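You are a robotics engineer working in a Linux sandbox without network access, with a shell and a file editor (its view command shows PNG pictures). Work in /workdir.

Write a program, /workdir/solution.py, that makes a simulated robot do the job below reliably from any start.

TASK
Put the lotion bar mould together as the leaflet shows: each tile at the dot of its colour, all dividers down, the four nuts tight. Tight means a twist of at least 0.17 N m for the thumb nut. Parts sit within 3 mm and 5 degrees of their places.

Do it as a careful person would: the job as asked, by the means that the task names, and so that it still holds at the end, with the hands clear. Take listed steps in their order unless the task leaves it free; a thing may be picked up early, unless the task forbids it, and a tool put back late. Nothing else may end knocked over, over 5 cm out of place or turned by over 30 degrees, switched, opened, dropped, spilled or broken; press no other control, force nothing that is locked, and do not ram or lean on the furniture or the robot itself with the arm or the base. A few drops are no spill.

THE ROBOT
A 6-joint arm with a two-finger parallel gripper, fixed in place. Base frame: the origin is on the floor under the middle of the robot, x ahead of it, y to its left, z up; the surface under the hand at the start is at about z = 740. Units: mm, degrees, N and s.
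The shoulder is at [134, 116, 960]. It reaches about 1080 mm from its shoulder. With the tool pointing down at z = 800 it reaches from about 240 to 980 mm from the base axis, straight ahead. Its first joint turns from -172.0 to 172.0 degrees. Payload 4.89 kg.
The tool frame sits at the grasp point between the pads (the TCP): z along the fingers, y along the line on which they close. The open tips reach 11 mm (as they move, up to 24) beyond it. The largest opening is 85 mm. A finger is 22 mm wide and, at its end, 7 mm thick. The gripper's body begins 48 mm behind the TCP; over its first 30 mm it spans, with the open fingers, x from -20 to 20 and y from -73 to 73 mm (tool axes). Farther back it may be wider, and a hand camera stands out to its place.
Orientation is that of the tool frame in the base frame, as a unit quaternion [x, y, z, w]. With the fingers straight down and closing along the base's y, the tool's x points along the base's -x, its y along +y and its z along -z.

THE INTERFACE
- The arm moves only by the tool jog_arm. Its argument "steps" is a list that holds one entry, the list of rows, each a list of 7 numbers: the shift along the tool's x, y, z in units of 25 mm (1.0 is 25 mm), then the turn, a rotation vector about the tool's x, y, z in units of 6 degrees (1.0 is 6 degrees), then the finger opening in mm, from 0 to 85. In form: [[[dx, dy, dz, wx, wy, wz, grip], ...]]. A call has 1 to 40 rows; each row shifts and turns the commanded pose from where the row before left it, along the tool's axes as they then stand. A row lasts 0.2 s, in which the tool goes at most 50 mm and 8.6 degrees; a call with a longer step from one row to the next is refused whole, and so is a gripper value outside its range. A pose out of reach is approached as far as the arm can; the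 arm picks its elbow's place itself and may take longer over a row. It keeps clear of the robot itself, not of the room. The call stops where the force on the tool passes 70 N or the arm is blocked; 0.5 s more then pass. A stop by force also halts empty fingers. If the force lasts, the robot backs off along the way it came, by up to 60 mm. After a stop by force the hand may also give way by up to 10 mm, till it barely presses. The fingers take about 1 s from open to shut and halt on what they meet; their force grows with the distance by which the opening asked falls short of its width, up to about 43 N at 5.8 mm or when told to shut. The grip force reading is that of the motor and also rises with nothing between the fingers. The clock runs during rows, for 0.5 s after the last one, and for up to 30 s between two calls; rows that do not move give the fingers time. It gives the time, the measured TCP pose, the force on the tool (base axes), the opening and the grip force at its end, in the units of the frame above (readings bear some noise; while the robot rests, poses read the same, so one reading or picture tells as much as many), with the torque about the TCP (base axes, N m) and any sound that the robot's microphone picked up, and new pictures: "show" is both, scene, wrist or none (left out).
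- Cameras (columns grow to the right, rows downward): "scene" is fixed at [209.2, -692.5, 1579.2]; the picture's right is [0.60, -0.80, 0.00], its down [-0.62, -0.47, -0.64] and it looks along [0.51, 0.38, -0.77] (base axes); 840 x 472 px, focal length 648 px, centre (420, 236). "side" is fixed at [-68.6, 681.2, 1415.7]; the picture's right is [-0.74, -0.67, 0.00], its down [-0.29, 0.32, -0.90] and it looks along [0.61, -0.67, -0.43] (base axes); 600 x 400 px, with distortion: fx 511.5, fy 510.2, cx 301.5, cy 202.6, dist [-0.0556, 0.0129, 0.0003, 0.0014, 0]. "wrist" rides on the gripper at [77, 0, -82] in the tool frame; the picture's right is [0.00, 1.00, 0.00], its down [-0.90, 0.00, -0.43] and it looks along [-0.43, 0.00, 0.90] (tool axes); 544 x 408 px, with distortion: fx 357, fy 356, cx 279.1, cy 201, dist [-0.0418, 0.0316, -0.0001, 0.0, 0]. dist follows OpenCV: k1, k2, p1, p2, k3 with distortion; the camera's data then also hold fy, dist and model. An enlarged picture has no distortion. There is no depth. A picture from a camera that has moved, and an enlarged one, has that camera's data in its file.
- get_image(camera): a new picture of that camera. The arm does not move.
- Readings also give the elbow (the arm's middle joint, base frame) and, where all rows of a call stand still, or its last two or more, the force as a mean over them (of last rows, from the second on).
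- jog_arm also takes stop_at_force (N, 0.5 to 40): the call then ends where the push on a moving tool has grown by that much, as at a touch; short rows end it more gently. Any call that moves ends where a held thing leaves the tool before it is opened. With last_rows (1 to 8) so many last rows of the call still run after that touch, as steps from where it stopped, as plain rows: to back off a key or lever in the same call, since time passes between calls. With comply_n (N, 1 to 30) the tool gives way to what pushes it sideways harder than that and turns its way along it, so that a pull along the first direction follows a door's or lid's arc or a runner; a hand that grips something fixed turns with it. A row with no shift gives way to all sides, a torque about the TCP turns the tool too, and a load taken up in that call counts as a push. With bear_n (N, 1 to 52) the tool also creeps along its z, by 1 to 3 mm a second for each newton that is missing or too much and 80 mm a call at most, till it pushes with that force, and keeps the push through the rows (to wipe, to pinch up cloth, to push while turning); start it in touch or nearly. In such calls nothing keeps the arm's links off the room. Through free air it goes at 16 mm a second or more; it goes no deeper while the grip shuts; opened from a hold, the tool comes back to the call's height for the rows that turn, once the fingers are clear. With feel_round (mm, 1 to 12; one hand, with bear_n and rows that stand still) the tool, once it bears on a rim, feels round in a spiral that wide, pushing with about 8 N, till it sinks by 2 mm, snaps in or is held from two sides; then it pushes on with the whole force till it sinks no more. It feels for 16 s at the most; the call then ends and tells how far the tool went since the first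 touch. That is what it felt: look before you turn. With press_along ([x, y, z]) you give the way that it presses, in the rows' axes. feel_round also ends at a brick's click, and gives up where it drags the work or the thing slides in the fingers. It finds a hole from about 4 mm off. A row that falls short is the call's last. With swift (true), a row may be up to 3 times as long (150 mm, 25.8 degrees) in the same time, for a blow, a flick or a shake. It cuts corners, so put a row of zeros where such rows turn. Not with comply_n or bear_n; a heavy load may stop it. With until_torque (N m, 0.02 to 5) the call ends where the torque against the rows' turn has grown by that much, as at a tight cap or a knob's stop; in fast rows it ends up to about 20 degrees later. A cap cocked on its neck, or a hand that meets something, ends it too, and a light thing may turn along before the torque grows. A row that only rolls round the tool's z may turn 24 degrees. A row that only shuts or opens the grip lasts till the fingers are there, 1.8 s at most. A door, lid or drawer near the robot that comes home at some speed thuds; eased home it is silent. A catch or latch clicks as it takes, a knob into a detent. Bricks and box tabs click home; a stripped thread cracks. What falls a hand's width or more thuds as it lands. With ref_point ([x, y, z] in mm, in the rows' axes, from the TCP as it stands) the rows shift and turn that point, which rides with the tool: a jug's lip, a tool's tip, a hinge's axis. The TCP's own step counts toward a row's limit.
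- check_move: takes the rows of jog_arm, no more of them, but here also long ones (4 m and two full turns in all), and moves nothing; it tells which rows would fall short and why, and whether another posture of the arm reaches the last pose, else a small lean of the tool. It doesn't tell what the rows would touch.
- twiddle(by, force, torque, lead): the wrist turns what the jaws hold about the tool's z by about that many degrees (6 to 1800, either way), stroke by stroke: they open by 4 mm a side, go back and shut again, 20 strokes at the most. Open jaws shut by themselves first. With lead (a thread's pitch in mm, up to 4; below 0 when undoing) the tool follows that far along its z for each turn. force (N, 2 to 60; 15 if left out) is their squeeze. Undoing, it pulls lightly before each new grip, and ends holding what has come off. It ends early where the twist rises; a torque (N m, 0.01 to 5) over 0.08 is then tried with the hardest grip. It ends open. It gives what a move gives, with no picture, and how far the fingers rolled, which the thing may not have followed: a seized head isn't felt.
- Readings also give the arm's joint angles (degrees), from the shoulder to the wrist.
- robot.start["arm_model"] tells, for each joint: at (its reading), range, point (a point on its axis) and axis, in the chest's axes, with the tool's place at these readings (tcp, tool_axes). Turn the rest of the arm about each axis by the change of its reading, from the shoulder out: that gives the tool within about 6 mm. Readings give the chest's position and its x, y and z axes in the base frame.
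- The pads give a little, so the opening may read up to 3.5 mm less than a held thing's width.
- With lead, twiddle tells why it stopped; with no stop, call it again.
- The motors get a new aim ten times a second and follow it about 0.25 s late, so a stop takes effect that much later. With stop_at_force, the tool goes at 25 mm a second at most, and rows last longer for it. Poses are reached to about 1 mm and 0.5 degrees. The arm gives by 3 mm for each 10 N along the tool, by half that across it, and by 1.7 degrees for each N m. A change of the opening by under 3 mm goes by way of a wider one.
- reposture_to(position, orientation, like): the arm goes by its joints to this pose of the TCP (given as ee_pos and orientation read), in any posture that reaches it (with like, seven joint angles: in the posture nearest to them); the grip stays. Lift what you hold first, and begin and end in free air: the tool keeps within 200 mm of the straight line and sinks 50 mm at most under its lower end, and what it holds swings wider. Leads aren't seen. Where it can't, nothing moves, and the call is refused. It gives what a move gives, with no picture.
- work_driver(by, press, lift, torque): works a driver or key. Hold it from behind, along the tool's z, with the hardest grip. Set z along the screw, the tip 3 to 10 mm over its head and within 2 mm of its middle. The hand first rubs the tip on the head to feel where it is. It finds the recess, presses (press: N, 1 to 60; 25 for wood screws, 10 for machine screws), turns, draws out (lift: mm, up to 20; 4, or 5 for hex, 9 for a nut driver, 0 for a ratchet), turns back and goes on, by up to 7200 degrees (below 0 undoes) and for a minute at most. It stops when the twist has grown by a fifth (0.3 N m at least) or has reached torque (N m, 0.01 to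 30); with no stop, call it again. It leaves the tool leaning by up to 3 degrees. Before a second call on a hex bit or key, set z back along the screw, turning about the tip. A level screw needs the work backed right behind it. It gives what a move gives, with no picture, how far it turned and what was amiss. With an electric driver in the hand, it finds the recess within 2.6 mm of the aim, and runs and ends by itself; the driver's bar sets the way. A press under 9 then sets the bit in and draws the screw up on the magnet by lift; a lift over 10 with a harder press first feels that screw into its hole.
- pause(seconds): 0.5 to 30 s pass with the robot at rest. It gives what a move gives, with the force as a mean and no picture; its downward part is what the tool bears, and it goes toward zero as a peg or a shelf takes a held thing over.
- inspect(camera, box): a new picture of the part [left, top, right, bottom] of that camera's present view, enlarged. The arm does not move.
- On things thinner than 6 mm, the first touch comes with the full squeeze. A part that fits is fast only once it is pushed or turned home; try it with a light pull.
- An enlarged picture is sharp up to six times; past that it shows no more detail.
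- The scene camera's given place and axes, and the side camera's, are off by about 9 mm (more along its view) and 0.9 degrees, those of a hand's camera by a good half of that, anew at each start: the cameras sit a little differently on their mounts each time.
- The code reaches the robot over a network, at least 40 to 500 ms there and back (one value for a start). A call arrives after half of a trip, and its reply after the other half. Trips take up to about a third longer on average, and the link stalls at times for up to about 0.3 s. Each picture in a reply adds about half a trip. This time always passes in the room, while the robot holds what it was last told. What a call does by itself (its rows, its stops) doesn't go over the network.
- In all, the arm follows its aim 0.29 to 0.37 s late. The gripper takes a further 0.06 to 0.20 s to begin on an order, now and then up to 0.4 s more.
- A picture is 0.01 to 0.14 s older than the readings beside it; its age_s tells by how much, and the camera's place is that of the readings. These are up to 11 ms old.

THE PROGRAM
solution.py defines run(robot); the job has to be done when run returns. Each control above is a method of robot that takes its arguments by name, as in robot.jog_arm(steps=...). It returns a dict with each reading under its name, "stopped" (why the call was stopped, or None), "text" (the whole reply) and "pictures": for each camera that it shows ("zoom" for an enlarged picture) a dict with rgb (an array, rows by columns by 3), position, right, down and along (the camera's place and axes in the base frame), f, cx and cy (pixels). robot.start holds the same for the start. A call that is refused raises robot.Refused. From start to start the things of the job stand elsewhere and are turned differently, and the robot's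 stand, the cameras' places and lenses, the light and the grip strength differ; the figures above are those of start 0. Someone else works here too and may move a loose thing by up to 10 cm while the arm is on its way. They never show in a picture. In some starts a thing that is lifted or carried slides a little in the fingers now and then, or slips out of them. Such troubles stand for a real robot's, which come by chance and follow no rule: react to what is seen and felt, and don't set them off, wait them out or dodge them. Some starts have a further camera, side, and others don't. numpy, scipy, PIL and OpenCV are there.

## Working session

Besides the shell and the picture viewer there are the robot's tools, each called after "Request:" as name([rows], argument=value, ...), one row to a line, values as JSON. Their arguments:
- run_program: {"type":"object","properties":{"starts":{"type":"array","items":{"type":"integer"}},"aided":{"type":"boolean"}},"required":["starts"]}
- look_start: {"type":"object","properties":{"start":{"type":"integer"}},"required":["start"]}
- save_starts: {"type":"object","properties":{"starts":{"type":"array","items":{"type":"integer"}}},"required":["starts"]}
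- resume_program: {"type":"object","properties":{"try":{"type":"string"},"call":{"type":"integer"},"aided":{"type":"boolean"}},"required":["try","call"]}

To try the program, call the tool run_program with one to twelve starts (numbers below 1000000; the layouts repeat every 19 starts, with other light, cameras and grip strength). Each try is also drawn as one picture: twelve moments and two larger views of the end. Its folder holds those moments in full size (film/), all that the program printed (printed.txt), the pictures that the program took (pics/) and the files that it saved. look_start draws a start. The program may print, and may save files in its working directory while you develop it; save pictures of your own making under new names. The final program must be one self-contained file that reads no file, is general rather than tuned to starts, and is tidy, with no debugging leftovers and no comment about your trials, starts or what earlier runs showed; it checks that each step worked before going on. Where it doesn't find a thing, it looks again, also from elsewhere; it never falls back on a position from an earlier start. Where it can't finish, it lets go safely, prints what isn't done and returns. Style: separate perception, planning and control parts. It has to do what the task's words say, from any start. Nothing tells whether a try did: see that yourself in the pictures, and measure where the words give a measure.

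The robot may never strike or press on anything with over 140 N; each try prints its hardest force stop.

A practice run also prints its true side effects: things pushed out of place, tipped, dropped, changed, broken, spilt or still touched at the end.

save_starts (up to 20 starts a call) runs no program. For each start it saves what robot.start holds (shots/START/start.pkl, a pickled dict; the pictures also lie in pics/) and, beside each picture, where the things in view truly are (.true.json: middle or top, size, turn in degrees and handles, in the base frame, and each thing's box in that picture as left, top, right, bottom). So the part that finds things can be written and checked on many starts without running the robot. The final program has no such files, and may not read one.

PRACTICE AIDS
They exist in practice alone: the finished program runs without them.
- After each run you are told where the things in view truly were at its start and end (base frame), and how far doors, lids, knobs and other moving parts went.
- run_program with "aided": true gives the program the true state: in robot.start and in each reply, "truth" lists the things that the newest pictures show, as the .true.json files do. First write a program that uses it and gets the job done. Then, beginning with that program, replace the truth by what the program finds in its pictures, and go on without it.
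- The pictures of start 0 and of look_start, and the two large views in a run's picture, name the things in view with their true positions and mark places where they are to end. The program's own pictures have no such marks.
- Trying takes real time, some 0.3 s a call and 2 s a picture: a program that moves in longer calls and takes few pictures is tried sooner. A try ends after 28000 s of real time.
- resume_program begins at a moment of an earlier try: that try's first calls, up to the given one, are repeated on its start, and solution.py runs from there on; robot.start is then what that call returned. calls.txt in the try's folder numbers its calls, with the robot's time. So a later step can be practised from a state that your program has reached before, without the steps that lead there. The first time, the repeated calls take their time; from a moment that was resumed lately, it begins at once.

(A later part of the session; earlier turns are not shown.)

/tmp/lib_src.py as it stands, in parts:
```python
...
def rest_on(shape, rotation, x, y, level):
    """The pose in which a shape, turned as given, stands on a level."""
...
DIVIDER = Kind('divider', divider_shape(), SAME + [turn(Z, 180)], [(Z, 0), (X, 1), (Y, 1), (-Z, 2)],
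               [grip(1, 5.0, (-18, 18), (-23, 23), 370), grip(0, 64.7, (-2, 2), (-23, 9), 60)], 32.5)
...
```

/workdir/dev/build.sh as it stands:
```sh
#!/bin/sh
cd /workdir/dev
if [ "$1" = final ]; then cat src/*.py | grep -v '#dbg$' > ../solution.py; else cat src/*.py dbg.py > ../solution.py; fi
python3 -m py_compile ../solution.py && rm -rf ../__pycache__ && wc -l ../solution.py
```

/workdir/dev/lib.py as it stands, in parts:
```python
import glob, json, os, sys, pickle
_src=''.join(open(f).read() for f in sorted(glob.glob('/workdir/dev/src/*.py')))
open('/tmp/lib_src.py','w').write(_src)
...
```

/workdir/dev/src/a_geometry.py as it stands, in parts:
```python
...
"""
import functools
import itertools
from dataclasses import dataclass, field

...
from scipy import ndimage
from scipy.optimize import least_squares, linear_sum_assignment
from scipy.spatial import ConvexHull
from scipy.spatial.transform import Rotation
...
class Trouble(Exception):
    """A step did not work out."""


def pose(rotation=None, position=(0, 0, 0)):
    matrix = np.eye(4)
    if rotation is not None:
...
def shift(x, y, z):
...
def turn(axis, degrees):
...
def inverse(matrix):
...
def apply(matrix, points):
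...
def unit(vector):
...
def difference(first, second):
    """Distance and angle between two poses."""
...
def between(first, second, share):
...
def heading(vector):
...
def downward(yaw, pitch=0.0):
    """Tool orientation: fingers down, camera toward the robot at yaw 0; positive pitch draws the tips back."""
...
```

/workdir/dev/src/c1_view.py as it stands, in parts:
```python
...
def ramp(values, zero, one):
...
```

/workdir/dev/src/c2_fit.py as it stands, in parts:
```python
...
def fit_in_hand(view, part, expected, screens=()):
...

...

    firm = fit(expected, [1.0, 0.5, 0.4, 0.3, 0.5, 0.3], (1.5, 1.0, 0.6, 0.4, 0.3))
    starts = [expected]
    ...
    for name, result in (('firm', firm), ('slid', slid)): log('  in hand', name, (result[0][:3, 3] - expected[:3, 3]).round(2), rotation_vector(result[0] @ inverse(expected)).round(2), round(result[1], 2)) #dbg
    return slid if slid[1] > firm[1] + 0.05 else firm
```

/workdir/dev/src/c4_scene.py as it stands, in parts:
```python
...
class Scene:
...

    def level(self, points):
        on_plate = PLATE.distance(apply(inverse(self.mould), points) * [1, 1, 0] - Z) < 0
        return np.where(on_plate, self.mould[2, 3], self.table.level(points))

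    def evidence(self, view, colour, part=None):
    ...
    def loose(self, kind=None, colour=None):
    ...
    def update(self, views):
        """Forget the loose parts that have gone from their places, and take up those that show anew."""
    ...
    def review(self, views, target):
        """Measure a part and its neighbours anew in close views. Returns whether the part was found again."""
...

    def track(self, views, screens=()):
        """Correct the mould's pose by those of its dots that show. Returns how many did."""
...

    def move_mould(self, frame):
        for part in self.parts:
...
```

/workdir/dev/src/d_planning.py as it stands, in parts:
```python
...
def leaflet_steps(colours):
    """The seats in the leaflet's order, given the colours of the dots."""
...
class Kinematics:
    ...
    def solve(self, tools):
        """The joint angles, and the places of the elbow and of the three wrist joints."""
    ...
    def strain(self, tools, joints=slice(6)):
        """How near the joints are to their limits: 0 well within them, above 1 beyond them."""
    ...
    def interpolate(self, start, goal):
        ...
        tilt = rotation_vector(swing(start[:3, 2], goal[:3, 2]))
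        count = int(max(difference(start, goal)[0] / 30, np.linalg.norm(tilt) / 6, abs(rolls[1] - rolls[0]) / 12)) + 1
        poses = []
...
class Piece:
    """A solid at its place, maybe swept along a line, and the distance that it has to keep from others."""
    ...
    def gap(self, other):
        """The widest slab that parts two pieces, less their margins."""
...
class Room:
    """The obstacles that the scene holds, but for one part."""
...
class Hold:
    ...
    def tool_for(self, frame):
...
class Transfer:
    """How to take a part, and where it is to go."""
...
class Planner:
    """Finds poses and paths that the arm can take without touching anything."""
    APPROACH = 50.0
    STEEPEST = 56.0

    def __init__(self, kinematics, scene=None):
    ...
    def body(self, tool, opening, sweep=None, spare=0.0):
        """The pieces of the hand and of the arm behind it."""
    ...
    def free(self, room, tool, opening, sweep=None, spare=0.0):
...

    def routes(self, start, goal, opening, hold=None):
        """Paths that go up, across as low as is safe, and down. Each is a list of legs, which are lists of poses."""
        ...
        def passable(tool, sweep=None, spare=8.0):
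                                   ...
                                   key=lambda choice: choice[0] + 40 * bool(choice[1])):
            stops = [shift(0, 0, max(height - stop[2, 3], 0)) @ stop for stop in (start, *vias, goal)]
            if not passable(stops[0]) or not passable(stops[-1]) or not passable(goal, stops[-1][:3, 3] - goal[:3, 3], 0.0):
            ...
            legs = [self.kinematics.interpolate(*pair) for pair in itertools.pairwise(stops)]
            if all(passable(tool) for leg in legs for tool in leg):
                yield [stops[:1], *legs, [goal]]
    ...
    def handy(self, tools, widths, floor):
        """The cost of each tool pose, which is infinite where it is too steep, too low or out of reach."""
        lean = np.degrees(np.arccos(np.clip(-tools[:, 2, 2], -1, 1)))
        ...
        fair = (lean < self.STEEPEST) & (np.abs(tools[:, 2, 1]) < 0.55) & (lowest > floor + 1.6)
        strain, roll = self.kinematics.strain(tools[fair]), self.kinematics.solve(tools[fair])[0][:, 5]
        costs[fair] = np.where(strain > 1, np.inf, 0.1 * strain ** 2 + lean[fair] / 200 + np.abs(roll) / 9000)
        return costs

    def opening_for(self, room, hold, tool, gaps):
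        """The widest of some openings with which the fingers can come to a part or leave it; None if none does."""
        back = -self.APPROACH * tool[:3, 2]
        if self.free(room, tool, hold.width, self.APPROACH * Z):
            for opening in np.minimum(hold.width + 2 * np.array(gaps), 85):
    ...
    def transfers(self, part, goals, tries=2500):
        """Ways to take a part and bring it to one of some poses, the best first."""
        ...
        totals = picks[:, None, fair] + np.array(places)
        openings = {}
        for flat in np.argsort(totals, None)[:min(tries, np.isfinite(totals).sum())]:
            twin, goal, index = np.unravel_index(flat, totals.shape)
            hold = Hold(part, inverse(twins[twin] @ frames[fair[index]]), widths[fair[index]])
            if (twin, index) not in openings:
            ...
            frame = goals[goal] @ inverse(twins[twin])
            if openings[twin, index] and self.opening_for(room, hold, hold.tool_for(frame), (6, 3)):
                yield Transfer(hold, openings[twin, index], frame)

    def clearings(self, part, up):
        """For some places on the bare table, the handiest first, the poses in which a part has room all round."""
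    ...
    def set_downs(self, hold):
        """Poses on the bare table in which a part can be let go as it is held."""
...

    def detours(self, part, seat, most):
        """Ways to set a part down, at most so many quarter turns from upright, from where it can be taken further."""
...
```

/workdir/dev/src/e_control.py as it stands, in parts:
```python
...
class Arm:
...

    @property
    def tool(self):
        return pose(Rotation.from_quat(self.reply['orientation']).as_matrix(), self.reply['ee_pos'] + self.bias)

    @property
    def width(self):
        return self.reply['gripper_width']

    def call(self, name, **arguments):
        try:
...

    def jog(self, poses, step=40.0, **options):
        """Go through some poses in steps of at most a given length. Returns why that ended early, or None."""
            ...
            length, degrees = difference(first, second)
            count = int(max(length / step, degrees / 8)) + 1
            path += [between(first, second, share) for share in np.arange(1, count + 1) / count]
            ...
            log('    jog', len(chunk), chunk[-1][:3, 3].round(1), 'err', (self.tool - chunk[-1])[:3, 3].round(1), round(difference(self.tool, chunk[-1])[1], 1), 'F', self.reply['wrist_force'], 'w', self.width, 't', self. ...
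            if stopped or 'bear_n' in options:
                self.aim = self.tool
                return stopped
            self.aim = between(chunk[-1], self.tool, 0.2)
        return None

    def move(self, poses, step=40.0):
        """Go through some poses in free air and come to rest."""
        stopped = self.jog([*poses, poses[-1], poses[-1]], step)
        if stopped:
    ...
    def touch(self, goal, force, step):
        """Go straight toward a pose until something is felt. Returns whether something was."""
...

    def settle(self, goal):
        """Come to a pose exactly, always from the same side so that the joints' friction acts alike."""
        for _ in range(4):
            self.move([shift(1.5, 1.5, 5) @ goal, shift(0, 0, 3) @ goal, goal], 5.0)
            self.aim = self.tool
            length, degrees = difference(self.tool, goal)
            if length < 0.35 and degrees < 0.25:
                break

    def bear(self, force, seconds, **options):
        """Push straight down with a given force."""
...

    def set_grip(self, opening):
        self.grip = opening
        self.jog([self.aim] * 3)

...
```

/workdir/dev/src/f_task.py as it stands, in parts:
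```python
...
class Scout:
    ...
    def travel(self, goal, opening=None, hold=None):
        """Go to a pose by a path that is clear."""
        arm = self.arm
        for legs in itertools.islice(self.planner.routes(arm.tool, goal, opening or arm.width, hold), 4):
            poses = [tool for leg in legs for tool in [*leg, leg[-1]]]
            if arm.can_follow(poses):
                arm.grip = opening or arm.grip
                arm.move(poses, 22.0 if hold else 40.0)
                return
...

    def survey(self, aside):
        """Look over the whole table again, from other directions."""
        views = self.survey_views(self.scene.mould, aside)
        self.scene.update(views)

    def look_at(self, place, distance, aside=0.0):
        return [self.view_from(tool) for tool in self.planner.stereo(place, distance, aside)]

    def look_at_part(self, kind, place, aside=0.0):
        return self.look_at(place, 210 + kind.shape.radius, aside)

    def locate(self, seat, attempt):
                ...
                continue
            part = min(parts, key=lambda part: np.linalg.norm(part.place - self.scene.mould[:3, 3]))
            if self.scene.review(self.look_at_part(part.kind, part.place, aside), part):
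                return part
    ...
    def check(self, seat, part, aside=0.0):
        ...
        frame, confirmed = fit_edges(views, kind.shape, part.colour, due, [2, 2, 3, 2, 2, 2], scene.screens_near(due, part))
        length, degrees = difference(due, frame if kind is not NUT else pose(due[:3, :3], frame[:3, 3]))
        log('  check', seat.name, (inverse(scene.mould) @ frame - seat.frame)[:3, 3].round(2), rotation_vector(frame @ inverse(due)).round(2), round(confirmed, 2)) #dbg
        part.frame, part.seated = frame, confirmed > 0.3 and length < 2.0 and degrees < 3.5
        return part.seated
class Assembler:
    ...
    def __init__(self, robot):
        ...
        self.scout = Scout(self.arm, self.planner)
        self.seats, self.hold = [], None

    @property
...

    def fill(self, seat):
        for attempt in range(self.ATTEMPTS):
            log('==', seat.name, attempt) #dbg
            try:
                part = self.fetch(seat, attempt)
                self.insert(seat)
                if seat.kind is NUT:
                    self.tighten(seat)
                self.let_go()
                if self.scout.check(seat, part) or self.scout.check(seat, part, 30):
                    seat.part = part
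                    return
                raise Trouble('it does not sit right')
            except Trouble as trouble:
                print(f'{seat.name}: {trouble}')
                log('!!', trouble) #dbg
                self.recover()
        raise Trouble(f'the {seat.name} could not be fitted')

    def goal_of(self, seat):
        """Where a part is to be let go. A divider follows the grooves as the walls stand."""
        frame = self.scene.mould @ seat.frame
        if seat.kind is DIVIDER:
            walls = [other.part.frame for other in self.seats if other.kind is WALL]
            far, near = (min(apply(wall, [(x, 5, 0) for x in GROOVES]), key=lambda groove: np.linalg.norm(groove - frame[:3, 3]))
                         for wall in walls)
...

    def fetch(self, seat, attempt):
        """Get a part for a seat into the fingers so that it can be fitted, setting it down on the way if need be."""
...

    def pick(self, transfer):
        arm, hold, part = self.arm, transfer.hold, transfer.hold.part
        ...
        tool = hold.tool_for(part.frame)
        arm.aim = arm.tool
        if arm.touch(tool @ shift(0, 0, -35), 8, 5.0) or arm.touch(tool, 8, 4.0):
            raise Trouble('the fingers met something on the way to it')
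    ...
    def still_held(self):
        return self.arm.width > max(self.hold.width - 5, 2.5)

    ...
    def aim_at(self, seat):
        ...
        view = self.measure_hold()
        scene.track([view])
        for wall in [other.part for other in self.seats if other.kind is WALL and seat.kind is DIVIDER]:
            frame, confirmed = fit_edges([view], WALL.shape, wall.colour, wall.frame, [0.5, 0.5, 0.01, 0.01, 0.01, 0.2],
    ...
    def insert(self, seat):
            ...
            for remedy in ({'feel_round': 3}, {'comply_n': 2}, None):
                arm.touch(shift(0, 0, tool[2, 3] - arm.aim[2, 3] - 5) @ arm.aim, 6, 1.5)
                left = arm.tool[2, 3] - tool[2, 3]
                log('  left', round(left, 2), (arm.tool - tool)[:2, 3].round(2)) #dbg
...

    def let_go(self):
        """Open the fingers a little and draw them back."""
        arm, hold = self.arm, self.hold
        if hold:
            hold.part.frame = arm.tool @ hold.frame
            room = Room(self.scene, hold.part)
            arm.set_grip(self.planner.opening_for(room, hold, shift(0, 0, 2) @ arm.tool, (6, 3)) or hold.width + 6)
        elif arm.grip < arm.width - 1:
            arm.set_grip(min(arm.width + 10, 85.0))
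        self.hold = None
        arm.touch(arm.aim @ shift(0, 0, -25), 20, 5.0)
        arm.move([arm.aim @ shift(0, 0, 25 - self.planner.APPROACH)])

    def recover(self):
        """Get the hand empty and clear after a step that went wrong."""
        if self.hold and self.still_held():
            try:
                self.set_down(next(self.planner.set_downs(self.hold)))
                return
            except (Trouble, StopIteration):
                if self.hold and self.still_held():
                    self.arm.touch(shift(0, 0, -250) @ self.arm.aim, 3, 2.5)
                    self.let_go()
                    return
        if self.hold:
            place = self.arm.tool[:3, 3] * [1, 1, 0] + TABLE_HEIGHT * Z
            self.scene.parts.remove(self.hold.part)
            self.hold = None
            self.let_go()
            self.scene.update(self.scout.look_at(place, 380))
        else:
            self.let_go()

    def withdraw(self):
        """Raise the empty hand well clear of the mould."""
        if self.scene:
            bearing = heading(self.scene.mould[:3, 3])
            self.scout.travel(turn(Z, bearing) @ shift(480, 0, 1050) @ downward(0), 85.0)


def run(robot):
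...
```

```bash
cd /workdir/dev; python3 - <<'E'
def sub(p,pairs):
    p='/workdir/dev/src/'+p; s=open(p).read()
    for a,b in pairs:
        if isinstance(a,tuple): a=s[s.index(a[0]):s.index(a[1])] if a[1] else s[s.index(a[0]):]
        assert a in s,a
        s=s.replace(a,b,1)
    open(p,'w').write(s)
open('/workdir/dev/ed.py','w').write('''def sub(p,pairs):
    p='/workdir/dev/src/'+p; s=open(p).read()
    for a,b in pairs:
        if isinstance(a,tuple):
            i=s.index(a[0]); a=s[i:s.index(a[1],i)] if a[1] else s[i:]
        assert a in s,a
        s=s.replace(a,b,1)
    open(p,'w').write(s)
''')
from ed import sub
sub('a_geometry.py',[("import functools","import contextlib\nimport functools"),("from dataclasses import dataclass, field","from dataclasses import dataclass"),("least_squares, linear_sum_assignment","least_squares"),("import ConvexHull","import ConvexHull, QhullError"),
('''    """A step did not work out."""
''','''    """A step did not work out."""


SETBACKS = (Trouble, ValueError, cv2.error, QhullError)
''')])
sub('c2_fit.py',[("[1.0, 0.5, 0.4, 0.3, 0.5, 0.3]","[1.0, 0.5, 0.4, 0.3, 0.8, 0.3]"),
("    return slid if slid[1] > firm[1] + 0.05 else firm","    strayed = abs(firm[0][0, 3] - expected[0, 3]) > 1.0\n    return slid if slid[1] > firm[1] + (-0.03 if strayed else 0.1) else firm")])
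sub('e_control.py',[
("""            if stopped or 'bear_n' in options:
                self.aim = self.tool
                return stopped
""","""            if stopped and 'as far along' in stopped and 'bear_n' not in options:
                way = unit(chunk[-1][:3, 3] - self.aim[:3, 3])
                self.aim = shift(*way * (way @ (self.tool - self.aim)[:3, 3])) @ self.aim
                return stopped
            if stopped or 'bear_n' in options:
                self.aim = self.tool
                return stopped
"""),
("def jog(self, poses, step=40.0","def jog(self, poses, step=45.0"),("def move(self, poses, step=40.0","def move(self, poses, step=45.0"),("degrees / 8)","degrees / 8.3)"),
("[*poses, poses[-1], poses[-1]]","[*poses, poses[-1]]"),
(("    def settle(","    def bear("),'''    def settle(self, goal):
        """Come to a pose closely. The joints stick a little, so only part of each error is corrected."""
        for _ in range(3):
            self.move([shift(0, 0, 3) @ goal, goal], 5.0)
            error = self.tool[:2, 3] - goal[:2, 3]
            self.aim = between(self.aim, self.tool, 0.4)
            if np.linalg.norm(error) < 0.7:
                break

'''),
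("""    def set_grip(self, opening):
        self.grip = opening
        self.jog([self.aim] * 3)""","""    def set_grip(self, opening):
        self.grip = opening
        self.jog([self.aim] * 2)"""),
("""    def call(self""","""    @property
    def laden(self):
        \"\"\"Whether the fingers are shut on something.\"\"\"
        return self.grip == 0 and self.width > 2.5

    def call(self"""),
])
sub('d_planning.py',[("difference(start, goal)[0] / 30, np.linalg.norm(tilt) / 6, abs(rolls[1] - rolls[0]) / 12)","difference(start, goal)[0] / 43, np.linalg.norm(tilt) / 5, abs(rolls[1] - rolls[0]) / 14)"),
("""            if all(passable(tool) for leg in legs for tool in leg):""","""            if all(passable(tool, (before - tool)[:3, 3]) for before, tool in itertools.pairwise(sum(legs, stops[:1]))):"""),
])
sub('c4_scene.py',[(("    def track(","    def move_mould"),'''    def track(self, views):
        """Correct the mould's pose by its dots. Returns False if they are not where they ought to show."""
        pairs, missed = [], 0
        for view in views:
            found, screens = dot_pixels(view, self.mould, self.colours), [view.fingers(), *self.screens()]
            for index, dot in enumerate(DOTS):
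                rim = apply(self.mould, DOT.corners + dot + 0.3 * Z)
                if not view.contains(view.project(rim)).all() or any(
                        solid.hides(apply(inverse(frame), rim), apply(inverse(frame), view.eye), margin).any()
                        for solids, frame, margin in screens for solid in solids):
                    continue
                missed += index not in found
                if index in found:
                    pairs.append((dot, apply(inverse(self.mould), view.on_level(found[index], self.mould[2, 3]))))
        if not pairs:
            log('  track none', missed) #dbg
            return missed < 3
        model, seen = np.moveaxis(pairs, 1, 0)
        yaw = -np.degrees(np.polyfit(model[:, 1], seen[:, 0], 1)[0]) if np.ptp(model[:, 1]) > 2.5 * PITCH else 0
        rotation = turn(Z, yaw * (abs(yaw) > 0.5 or len(pairs) > 7))
        offset = np.median(seen - apply(rotation, model), 0)
        log('  track', len(pairs), missed, offset[:2].round(2), round(yaw, 2), np.ptp(seen - model, axis=0)[:2].round(2)) #dbg
        if len(pairs) > 1 or np.linalg.norm(offset) < 1:
            self.move_mould(self.mould @ shift(*offset) @ rotation)
        return True

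''')])
sub('f_task.py',[
("arm.move(poses, 22.0 if hold else 40.0)","arm.move(poses, 23.0 if hold else 45.0)"),
('''    def survey(self, aside):
        """Look over the whole table again, from other directions."""
        views = self.survey_views(self.scene.mould, aside)
        self.scene.update(views)
''','''    def survey(self, aside):
        """Look over the whole table again, from other directions."""
        self.scene.update(self.survey_views(self.scene.mould, aside))

    def refind_mould(self):
        scene = self.scene
        scene.move_mould(self.find_mould()[0] @ shift(0, 0, scene.mould[2, 3] - TABLE_HEIGHT - 8))
        views = self.look_at(apply(scene.mould, DOTS[2]), 260)
        for _ in range(2):
            scene.track(views)
'''),
("""            part = min(parts, key=lambda part: np.linalg.norm(part.place - self.scene.mould[:3, 3]))
""","""            parts.sort(key=lambda part: np.linalg.norm(part.place - self.scene.mould[:3, 3]))
            part = parts[attempt // 3 % len(parts)]
"""),
("""        length, degrees = difference(due, frame if kind is not NUT else pose(due[:3, :3], frame[:3, 3]))
""","""        length, degrees = difference(due, frame)
"""),
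("confirmed > 0.3 and length < 2.0 and degrees < 3.5","confirmed > 0.35 and length < 2.7 and degrees < 4 and frame[2, 3] - due[2, 3] < 2"),
("        self.seats, self.hold = [], None\n","        self.seats, self.hold, self.mould_lost = [], None, False\n"),
(("    def fill(","    def goal_of"),'''    def fill(self, seat):
        for attempt in range(self.ATTEMPTS):
            log('==', seat.name, attempt) #dbg
            try:
                if self.mould_lost:
                    self.scout.refind_mould()
                    self.mould_lost = False
                self.clear_mould(seat)
                part = self.fetch(seat, attempt)
                self.insert(seat)
                if seat.kind is NUT:
                    self.tighten(seat)
                self.let_go()
                if self.scout.check(seat, part) or self.scout.check(seat, part, 30):
                    seat.part = part
                    return
                raise Trouble('it does not sit right')
            except SETBACKS as setback:
                print(f'{seat.name}: {setback}')
                log('!!', setback if isinstance(setback, Trouble) else traceback.format_exc()) #dbg
                with contextlib.suppress(*SETBACKS):
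                    self.recover()
        raise Trouble(f'the {seat.name} could not be fitted')

'''),
(("    def fetch(","    def pick("),'''    def clear_mould(self, seat):
        """Take away loose parts of other sorts that lie on the mould."""
        for part in self.scene.loose():
            if (part.kind, part.colour) != (seat.kind, seat.colour) and self.scene.on_plate(part.place):
                self.put_aside(part)

    def put_aside(self, part):
        if part in self.scene.parts and self.scene.review(self.scout.look_at_part(part.kind, part.place), part):
            transfer = next(self.planner.removals(part), None)
            if transfer:
                self.pick(transfer)
                self.set_down(transfer.goal)

    def fetch(self, seat, attempt):
        """Bring a part over a seat, held so that it can be fitted. It is set down and taken anew on the way if need be."""
        for _ in range(5):
            part, goal = self.scout.locate(seat, attempt), self.goal_of(seat)
            transfer = next(self.planner.transfers(part, [goal]), None)
            if transfer:
                self.pick(transfer)
                self.carry(transfer.goal, seat.kind.entry + 12)
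                return part
            tilt, turns, _ = part.kind.rest_of(part.frame)
            transfer = next(self.planner.detours(part, goal, 2 if tilt > 20 else turns), None)
            if not transfer:
                for other in self.planner.neighbours(part)[:1]:
                    self.put_aside(other)
                raise Trouble('there is no way to take hold of it')
            self.pick(transfer)
            self.set_down(transfer.goal)
        raise Trouble('it could not be turned upright')

'''),
("""        arm.aim = arm.tool
        if arm.touch(tool @ shift(0, 0, -35), 8, 5.0) or arm.touch(tool, 8, 4.0):""","""        arm.aim = between(arm.aim, arm.tool, 0.5)
        if arm.touch(tool @ shift(0, 0, -35), 8, 5.0) or arm.touch(tool, 8, 4.0):"""),
("return self.arm.width > max(self.hold.width - 5, 2.5)","return self.arm.laden and self.arm.width > self.hold.width - 5"),
("""        scene.track([view])
""","""        if not scene.track([view]):
            self.mould_lost = True
            raise Trouble('the mould is no longer where it was')
"""),
("""                arm.touch(shift(0, 0, tool[2, 3] - arm.aim[2, 3] - 5) @ arm.aim, 6, 1.5)
""","""                arm.touch(shift(0, 0, tool[2, 3] - arm.aim[2, 3] - 5) @ arm.aim, 6, 2.0)
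"""),
(("    def let_go(",None),'''    def let_go(self):
        """Open the fingers a little and draw them back."""
        arm, hold = self.arm, self.hold
        opening = min(arm.width + 8, 85.0)
        if hold:
            hold.part.frame = arm.tool @ hold.frame
            opening = self.planner.opening_for(Room(self.scene, hold.part), hold, shift(0, 0, 2) @ arm.tool, (6, 3)) or opening
        if arm.laden:
            arm.set_grip(opening)
        self.hold = None
        arm.touch(arm.aim @ shift(0, 0, -self.planner.APPROACH), 20, 5.0)

    def recover(self):
        """Get the hand empty and clear after a step that went wrong."""
        arm, hold, scene = self.arm, self.hold, self.scene
        if not hold:
            self.let_go()
            return
        with contextlib.suppress(*SETBACKS, StopIteration):
            if self.still_held():
                self.set_down(next(self.planner.set_downs(hold)))
                return
        if arm.laden:
            with contextlib.suppress(*SETBACKS, StopIteration):
                place = next(self.planner.clearings(hold.part, Z))[0][:3, 3]
                self.scout.travel(pose(arm.tool[:3, :3], (*place[:2], max(arm.tool[2, 3], 860))), hold=hold)
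            arm.touch(shift(0, 0, TABLE_HEIGHT - arm.aim[2, 3]) @ arm.aim, 3, 2.5)
        self.hold, place = None, arm.tool[:3, 3] * [1, 1, 0] + TABLE_HEIGHT * Z
        scene.parts.remove(hold.part)
        self.let_go()
        scene.update(self.scout.look_at(place, 380))

    def withdraw(self):
        """Leave the hand empty and well clear of the mould."""
        if self.arm.laden:
            self.recover()
        if self.scene:
            self.scout.travel(turn(Z, heading(self.scene.mould[:3, 3])) @ shift(480, 0, 1050) @ downward(0), 85.0)


def run(robot):
    assembler = Assembler(robot)
    try:
        assembler.assemble()
    except SETBACKS as setback:
        print(f'Stopped: {setback}.')
    with contextlib.suppress(*SETBACKS):
        assembler.withdraw()
    undone = [seat.name for seat in assembler.seats if not seat.part] if assembler.seats else ['all parts']
    print(f'Not fitted: {", ".join(undone)}.' if undone else 'The mould is assembled.')
'''),
("""        arm = self.arm
        for legs in""","""        arm = self.arm
        if arm.laden and not hold:
            raise Trouble('the fingers are not empty')
        for legs in"""),
])
sub('c4_scene.py',[("""    def level(self, points):
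        on_plate = PLATE.distance(apply(inverse(self.mould), points) * [1, 1, 0] - Z) < 0
        return np.where(on_plate, self.mould[2, 3], self.table.level(points))
""","""    def on_plate(self, points):
        return PLATE.distance(apply(inverse(self.mould), points) * [1, 1, 0] - Z) < 0

    def level(self, points):
        return np.where(self.on_plate(points), self.mould[2, 3], self.table.level(points))
""")])
sub('d_planning.py',[("    def detours(",'''    def removals(self, part):
        """Ways to take a part to the bare table, lying as it does."""
        for goals in itertools.islice(self.clearings(part, part.kind.rest_of(part.frame)[2]), 3):
            yield from self.transfers(part, goals)

    def neighbours(self, part):
        """The loose parts that may be in the way of taking one, the nearest first."""
        piece = Piece(part.kind.shape.hull, part.frame)
        gaps = {other: piece.gap(Piece(other.kind.shape.hull, other.frame)) for other in self.scene.loose() if other is not part}
        return sorted((other for other in gaps if gaps[other] < 28), key=gaps.get)

    def detours(''')])
E
export OMP_NUM_THREADS=1; timeout 500 python3 t_dry.py 5 14 15 2>&1 | grep -E "wall|False|==|None|Err|line" | cut -c1-200; ./build.sh; python3 -m pyflakes ../solution.py 2>&1 | head
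```

```text
== 5 19s
far wall False w32.5 o44.5 tip[ 0. -3.  0.] lean 2 0 J7 [71. 42.] [(0, 930), (0, 979), (0, 819), (0, 847)] [ 382. -158.  750.] 4.4s
far wall False w32.5 o50.5 tip[-0.5  0.5 -0. ] lean 45 45 J7 [ 19. 138.] [(0, 930), (0, 979), (0, 802), (0, 932)] [ 422. -158.  860.] 0.9s
far wall True w20.0 o38.0 tip[-5.1  0.   5.1] lean 45 45 J7 [   8. -146.] [(2, 992), (0, 1089), (0, 917), (0, 890)] [ 620. -198.  764.] 2.9s
near wall True w20.0 o38.0 tip[-0.  0.  1.] lean 1 0 J7 [-110.   53.] [(0, 937), (0, 985), (0, 831), (0, 845)] [ 544. -198.  764.] 0.4s
== 14 13s
near wall True w20.0 o38.0 tip[10.  0. -1.] lean 0 0 J7 [124.  54.] [(0, 937), (0, 968), (0, 829), (2, 833)] [ 644. -248.  764.] 0.9s
divider 1 True w5.0 o23.0 tip[3. 0. 7.] lean 0 0 J7 [-39. -40.] [(0, 901), (0, 901), (0, 853), None] [ 682. -341.  771.] 0.6s
nut 3 False w25.0 o43.0 tip[-2.7  0.   2.7] lean 45 45 J7 [ 5. 11.] [(0, 869), (0, 883), (0, 802), (0, 837)] [ 482. -168.  752.] 2.3s
== 15 11s
far wall True w20.0 o38.0 tip[50.  0.  1.] lean 3 0 J7 [-1. 64.] [(0, 974), (0, 990), (0, 839), (1, 899)] [ 671. -197.  764.] 2.2s
1783 ../solution.py
python3.13: No module named pyflakes
```

```bash
cd /workdir/dev; cat > /tmp/t.py <<'E'
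import sys; sys.path.insert(0,'/workdir/dev')
from t_plan import *
s=scene_of(14); P=Planner(kin,s); p=[p for p in s.parts if p.kind is DIVIDER][0]
p.frame=rest_on(p.kind.shape,turn(Z,heading(np.cross(p.frame[:3,1],Z))),*p.place[:2],s.level(p.place))
G=s.mould@leaflet_steps(s.colours)[7].frame
tr=next(P.transfers(p,[G])); A=tr.hold.tool_for(p.frame); room=Room(s,p,berth=0)
for h in (0,30,60,90,120):
    T=shift(0,0,h)@A; print(h,kin.solve(T)[0].round(),[(i,j,round(a.gap(b),1)) for i,a in enumerate(P.body(T,5,None,8)) for j,b in enumerate(room.pieces) if a.gap(b)<3])
print(room.pieces[3].corners)
E
export OMP_NUM_THREADS=1; python3 /tmp/t.py
```

```text
0 [-45.  73.  22.  95.  90. -39.] []
30 [-45.  73.  19.  92.  90. -39.] []
60 [-45.  73.  14.  87.  90. -39.] []
90 [-45.  76.   4.  79.  90. -39.] []
120 [-45.  76.   0.  76.  90. -39.] []
[[ 881.87 -417.01  740.  ]
 [ 888.05    9.19  740.  ]
 [ 971.86 -418.32 1025.  ]
 [ 978.04    7.88 1025.  ]
 [ 996.86 -418.68 1025.  ]
 [1003.04    7.52 1025.  ]
 [1091.85 -420.06  740.  ]
 [1098.03    6.14  740.  ]]
```

```bash
cd /workdir/dev; python3 - <<'E'
from ed import sub
sub('d_planning.py',[("self.free(room, tool, hold.width, self.APPROACH * Z)","self.free(room, tool, hold.width, self.LIFT * Z)"),
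("    APPROACH = 50.0\n","    APPROACH = 50.0\n    LIFT = 80.0\n"),
("stops = [shift(0, 0, max(height - stop[2, 3], 0)) @ stop for stop in (start, *vias, goal)]","stops = [self.raised(stop, height) for stop in (start, *vias, goal)]"),
("    def routes(",'''    def raised(self, tool, height):
        """A pose brought up to a height, or as near to that as the arm reaches."""
        tools = np.array([shift(0, 0, lift) @ tool for lift in np.linspace(0, max(height - tool[2, 3], 0), 12)])
        return tools[max(np.nonzero(self.kinematics.strain(tools, slice(5)) <= 1.1)[0], default=-1)]

    def routes(''')])
E
export OMP_NUM_THREADS=1; (timeout 550 python3 t_dry.py 0 2 3 4 6 7 8 9 > /tmp/a.txt 2>&1 &) ; timeout 550 python3 t_dry.py 14 5 12 13 15 16 17 18 > /tmp/b.txt 2>&1; sleep 5; cat /tmp/a.txt /tmp/b.txt | grep -E "False|==|None|Err|line|NO" | cut -c1-200 | tr '\n' ';'; ./build.sh
```

```text
== 0 12s;== 2 17s;NOPLAN nut 4;== 3 12s;== 4 11s;== 6 12s;== 14 18s;nut 3 False w25.0 o43.0 tip[-2.7  0.   2.7] lean 45 45 J7 [ 5. 11.] [(0, 869), (0, 883), (0, 802), (0, 837)] [ 482. -168.  752.] 2.1s;== 5 18s;far wall False w32.5 o44.5 tip[ 0. -3.  0.] lean 2 0 J7 [71. 42.] [(0, 930), (0, 979), (0, 819), (0, 847)] [ 382. -158.  750.] 3.9s;far wall False w32.5 o50.5 tip[-0.5  0.5 -0. ] lean 45 45 J7 [ 19. 138.] [(0, 930), (0, 979), (0, 802), (0, 932)] [ 422. -158.  860.] 1.0s;== 12 11s;== 13 12s;== 15 14s;== 16 13s;== 17 11s;== 18 19s;pink tile False w30.6 o48.6 tip[ 0. 10. -3.] lean 0 0 J7 [61. 16.] [(0, 861), (0, 875), (0, 815), (0, 806)] [ 422. -159.  745.] 4.7s;1789 ../solution.py
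```

```bash
cd /workdir/dev; python3 - <<'E'
from ed import sub
sub('d_planning.py',[("""        strain, roll = self.kinematics.strain(tools[fair]), self.kinematics.solve(tools[fair])[0][:, 5]
        costs[fair] = np.where(strain > 1, np.inf, 0.1 * strain ** 2 + lean[fair] / 200 + np.abs(roll) / 9000)
""","""        joints, links = self.kinematics.solve(tools[fair])
        links = np.array([*links, tools[fair, :3, 3] - 100 * tools[fair, :3, 2]])
        room = np.min([solid.distance(links).min(0) for solid in self.scene.table.leaflets + self.scene.table.fences], 0)
        strain = np.maximum(self.kinematics.strain(tools[fair]), self.kinematics.strain(shift(0, 0, self.LIFT) @ tools[fair]))
        costs[fair] = np.where((strain > 1) | (room < 60), np.inf, 0.1 * strain ** 2 + lean[fair] / 200
                               + np.abs(joints[:, 5]) / 9000 + 0.2 * ramp(room, 110, 60))
"""),("""which is infinite where it is too steep, too low or out of reach.""","""infinite where it is too steep, too low, too cramped or out of reach."""),
("""        openings = {}
        for flat in np.argsort(totals, None)[:min(tries, np.isfinite(totals).sum())]:
            twin, goal, index = np.unravel_index(flat, totals.shape)
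""","""        openings, order = {}, np.argsort(totals, None)[:np.isfinite(totals).sum()]
        for twin, goal, index in zip(*np.unravel_index(order[:40 * tries], totals.shape)):
            if len(openings) > tries:
                return
            if not openings.get((twin, index), True):
                continue
"""),
("""            if openings[twin, index] and self.opening_for(room, hold, hold.tool_for(frame), (6, 3)):
                yield Transfer(hold, openings[twin, index], frame)
""","""            if not openings[twin, index]:
                continue
            if self.opening_for(room, hold, hold.tool_for(frame), (6, 3)):
                yield Transfer(hold, openings[twin, index], frame)
            else:
                tries -= 1
"""),
])
E
export OMP_NUM_THREADS=1; (timeout 550 python3 t_dry.py 2 9 7 8 > /tmp/a.txt 2>&1 &) ; timeout 550 python3 t_dry.py 14 5 15 16 18 > /tmp/b.txt 2>&1; sleep 5; cat /tmp/a.txt /tmp/b.txt | grep -E "wall|nut 4|False|==|None|Err|line|NO" | cut -c1-200 ; ./build.sh
```

```text
1800 ../solution.py
grep: (standard input): binary file matches
```

```bash
cd /workdir/dev; pgrep -f t_dry; cat /tmp/a.txt /tmp/b.txt | tr -d '\0' | grep -a -E "wall|nut 4|False|==|None|Err|line|NO" | cut -c1-200
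```

```text
3682
3685
== 2 37s
far wall True w20.0 o38.0 tip[-0.  0.  1.] lean 0 0 J7 [  -8. -122.] [(0, 946), (0, 994), (0, 840), (0, 845)] [ 620. -198.  764.] 3.0s
near wall True w20.0 o38.0 tip[-0.  0.  1.] lean 0 0 J7 [-15.  53.] [(0, 946), (0, 994), (0, 840), (0, 845)] [ 544. -198.  764.] 0.7s
nut 4 True w25.0 o43.0 tip[-0.1  0.4  1.6] lean 15 15 J7 [72. 71.] [(0, 868), (0, 882), (0, 825), (2, 807)] [544. -89. 800.] 11.4s
== 9 21s
nut 4 True w25.0 o43.0 tip[-0.   0.4  1.6] lean 15 15 J7 [89. 71.] [(0, 882), (0, 882), (2, 825), (2, 887)] [546. -90. 800.] 2.6s
== 7 14s
== 7 19s
== 8 20s
near wall True w20.0 o38.0 tip[-0.  0.  1.] lean 4 0 J7 [ 7. 63.] [(0, 947), (0, 996), (0, 841), (1, 845)] [544. -99. 764.] 2.1s
== 9 25s
NOPLAN nut 4
== 14 28s
far wall True w20.0 o38.0 tip[-0.  0.  1.] lean 0 0 J7 [ -15. -122.] [(0, 946), (0, 995), (0, 840), (0, 845)] [ 720. -248.  764.] 2.8s
near wall True w20.0 o38.0 tip[0.1 0.  0.3] lean 15 15 J7 [122.  49.] [(0, 937), (0, 968), (0, 828), (2, 834)] [ 644. -248.  764.] 1.9s
nut 3 False w25.0 o43.0 tip[-2.7  0.   2.7] lean 45 45 J7 [ 5. 11.] [(0, 869), (0, 883), (0, 802), (0, 837)] [ 482. -168.  752.] 2.4s
nut 4 True w25.0 o43.0 tip[-0.  0.  3.] lean 0 0 J7 [ -3. -26.] [(0, 877), (0, 891), (0, 838), (0, 849)] [ 643. -139.  800.] 1.3s
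== 5 29s
far wall False w32.5 o44.5 tip[ 0. -3.  0.] lean 2 0 J7 [71. 42.] [(0, 930), (0, 979), (0, 819), (0, 847)] [ 382. -158.  750.] 5.3s
far wall False w32.5 o50.5 tip[-0.5  0.5 -0. ] lean 45 45 J7 [ 19. 138.] [(0, 930), (0, 979), (0, 802), (0, 932)] [ 422. -158.  860.] 2.3s
far wall True w20.0 o38.0 tip[-5.1  0.   5.1] lean 45 45 J7 [   8. -146.] [(2, 992), (0, 1089), (0, 917), (0, 890)] [ 620. -198.  764.] 3.3s
== 15 19s
far wall True w20.0 o38.0 tip[36.3  0.   0.3] lean 12 15 J7 [-1. 68.] [(0, 974), (0, 990), (0, 836), (1, 897)] [ 671. -197.  764.] 2.3s
== 16 19s
far wall True w20.0 o38.0 tip[-35.   0.   1.] lean 3 0 J7 [  13. -117.] [(0, 974), (0, 990), (0, 838), (2, 1042)] [ 721. -147.  764.] 4.2s
== 18 23s
pink tile False w30.6 o48.6 tip[ 0. 10. -3.] lean 0 0 J7 [61. 16.] [(0, 861), (0, 875), (0, 815), (0, 806)] [ 422. -159.  745.] 5.2s
```

```bash
pkill -f t_dry; cd /workdir/dev; ./build.sh
```

```text
1800 ../solution.py
```

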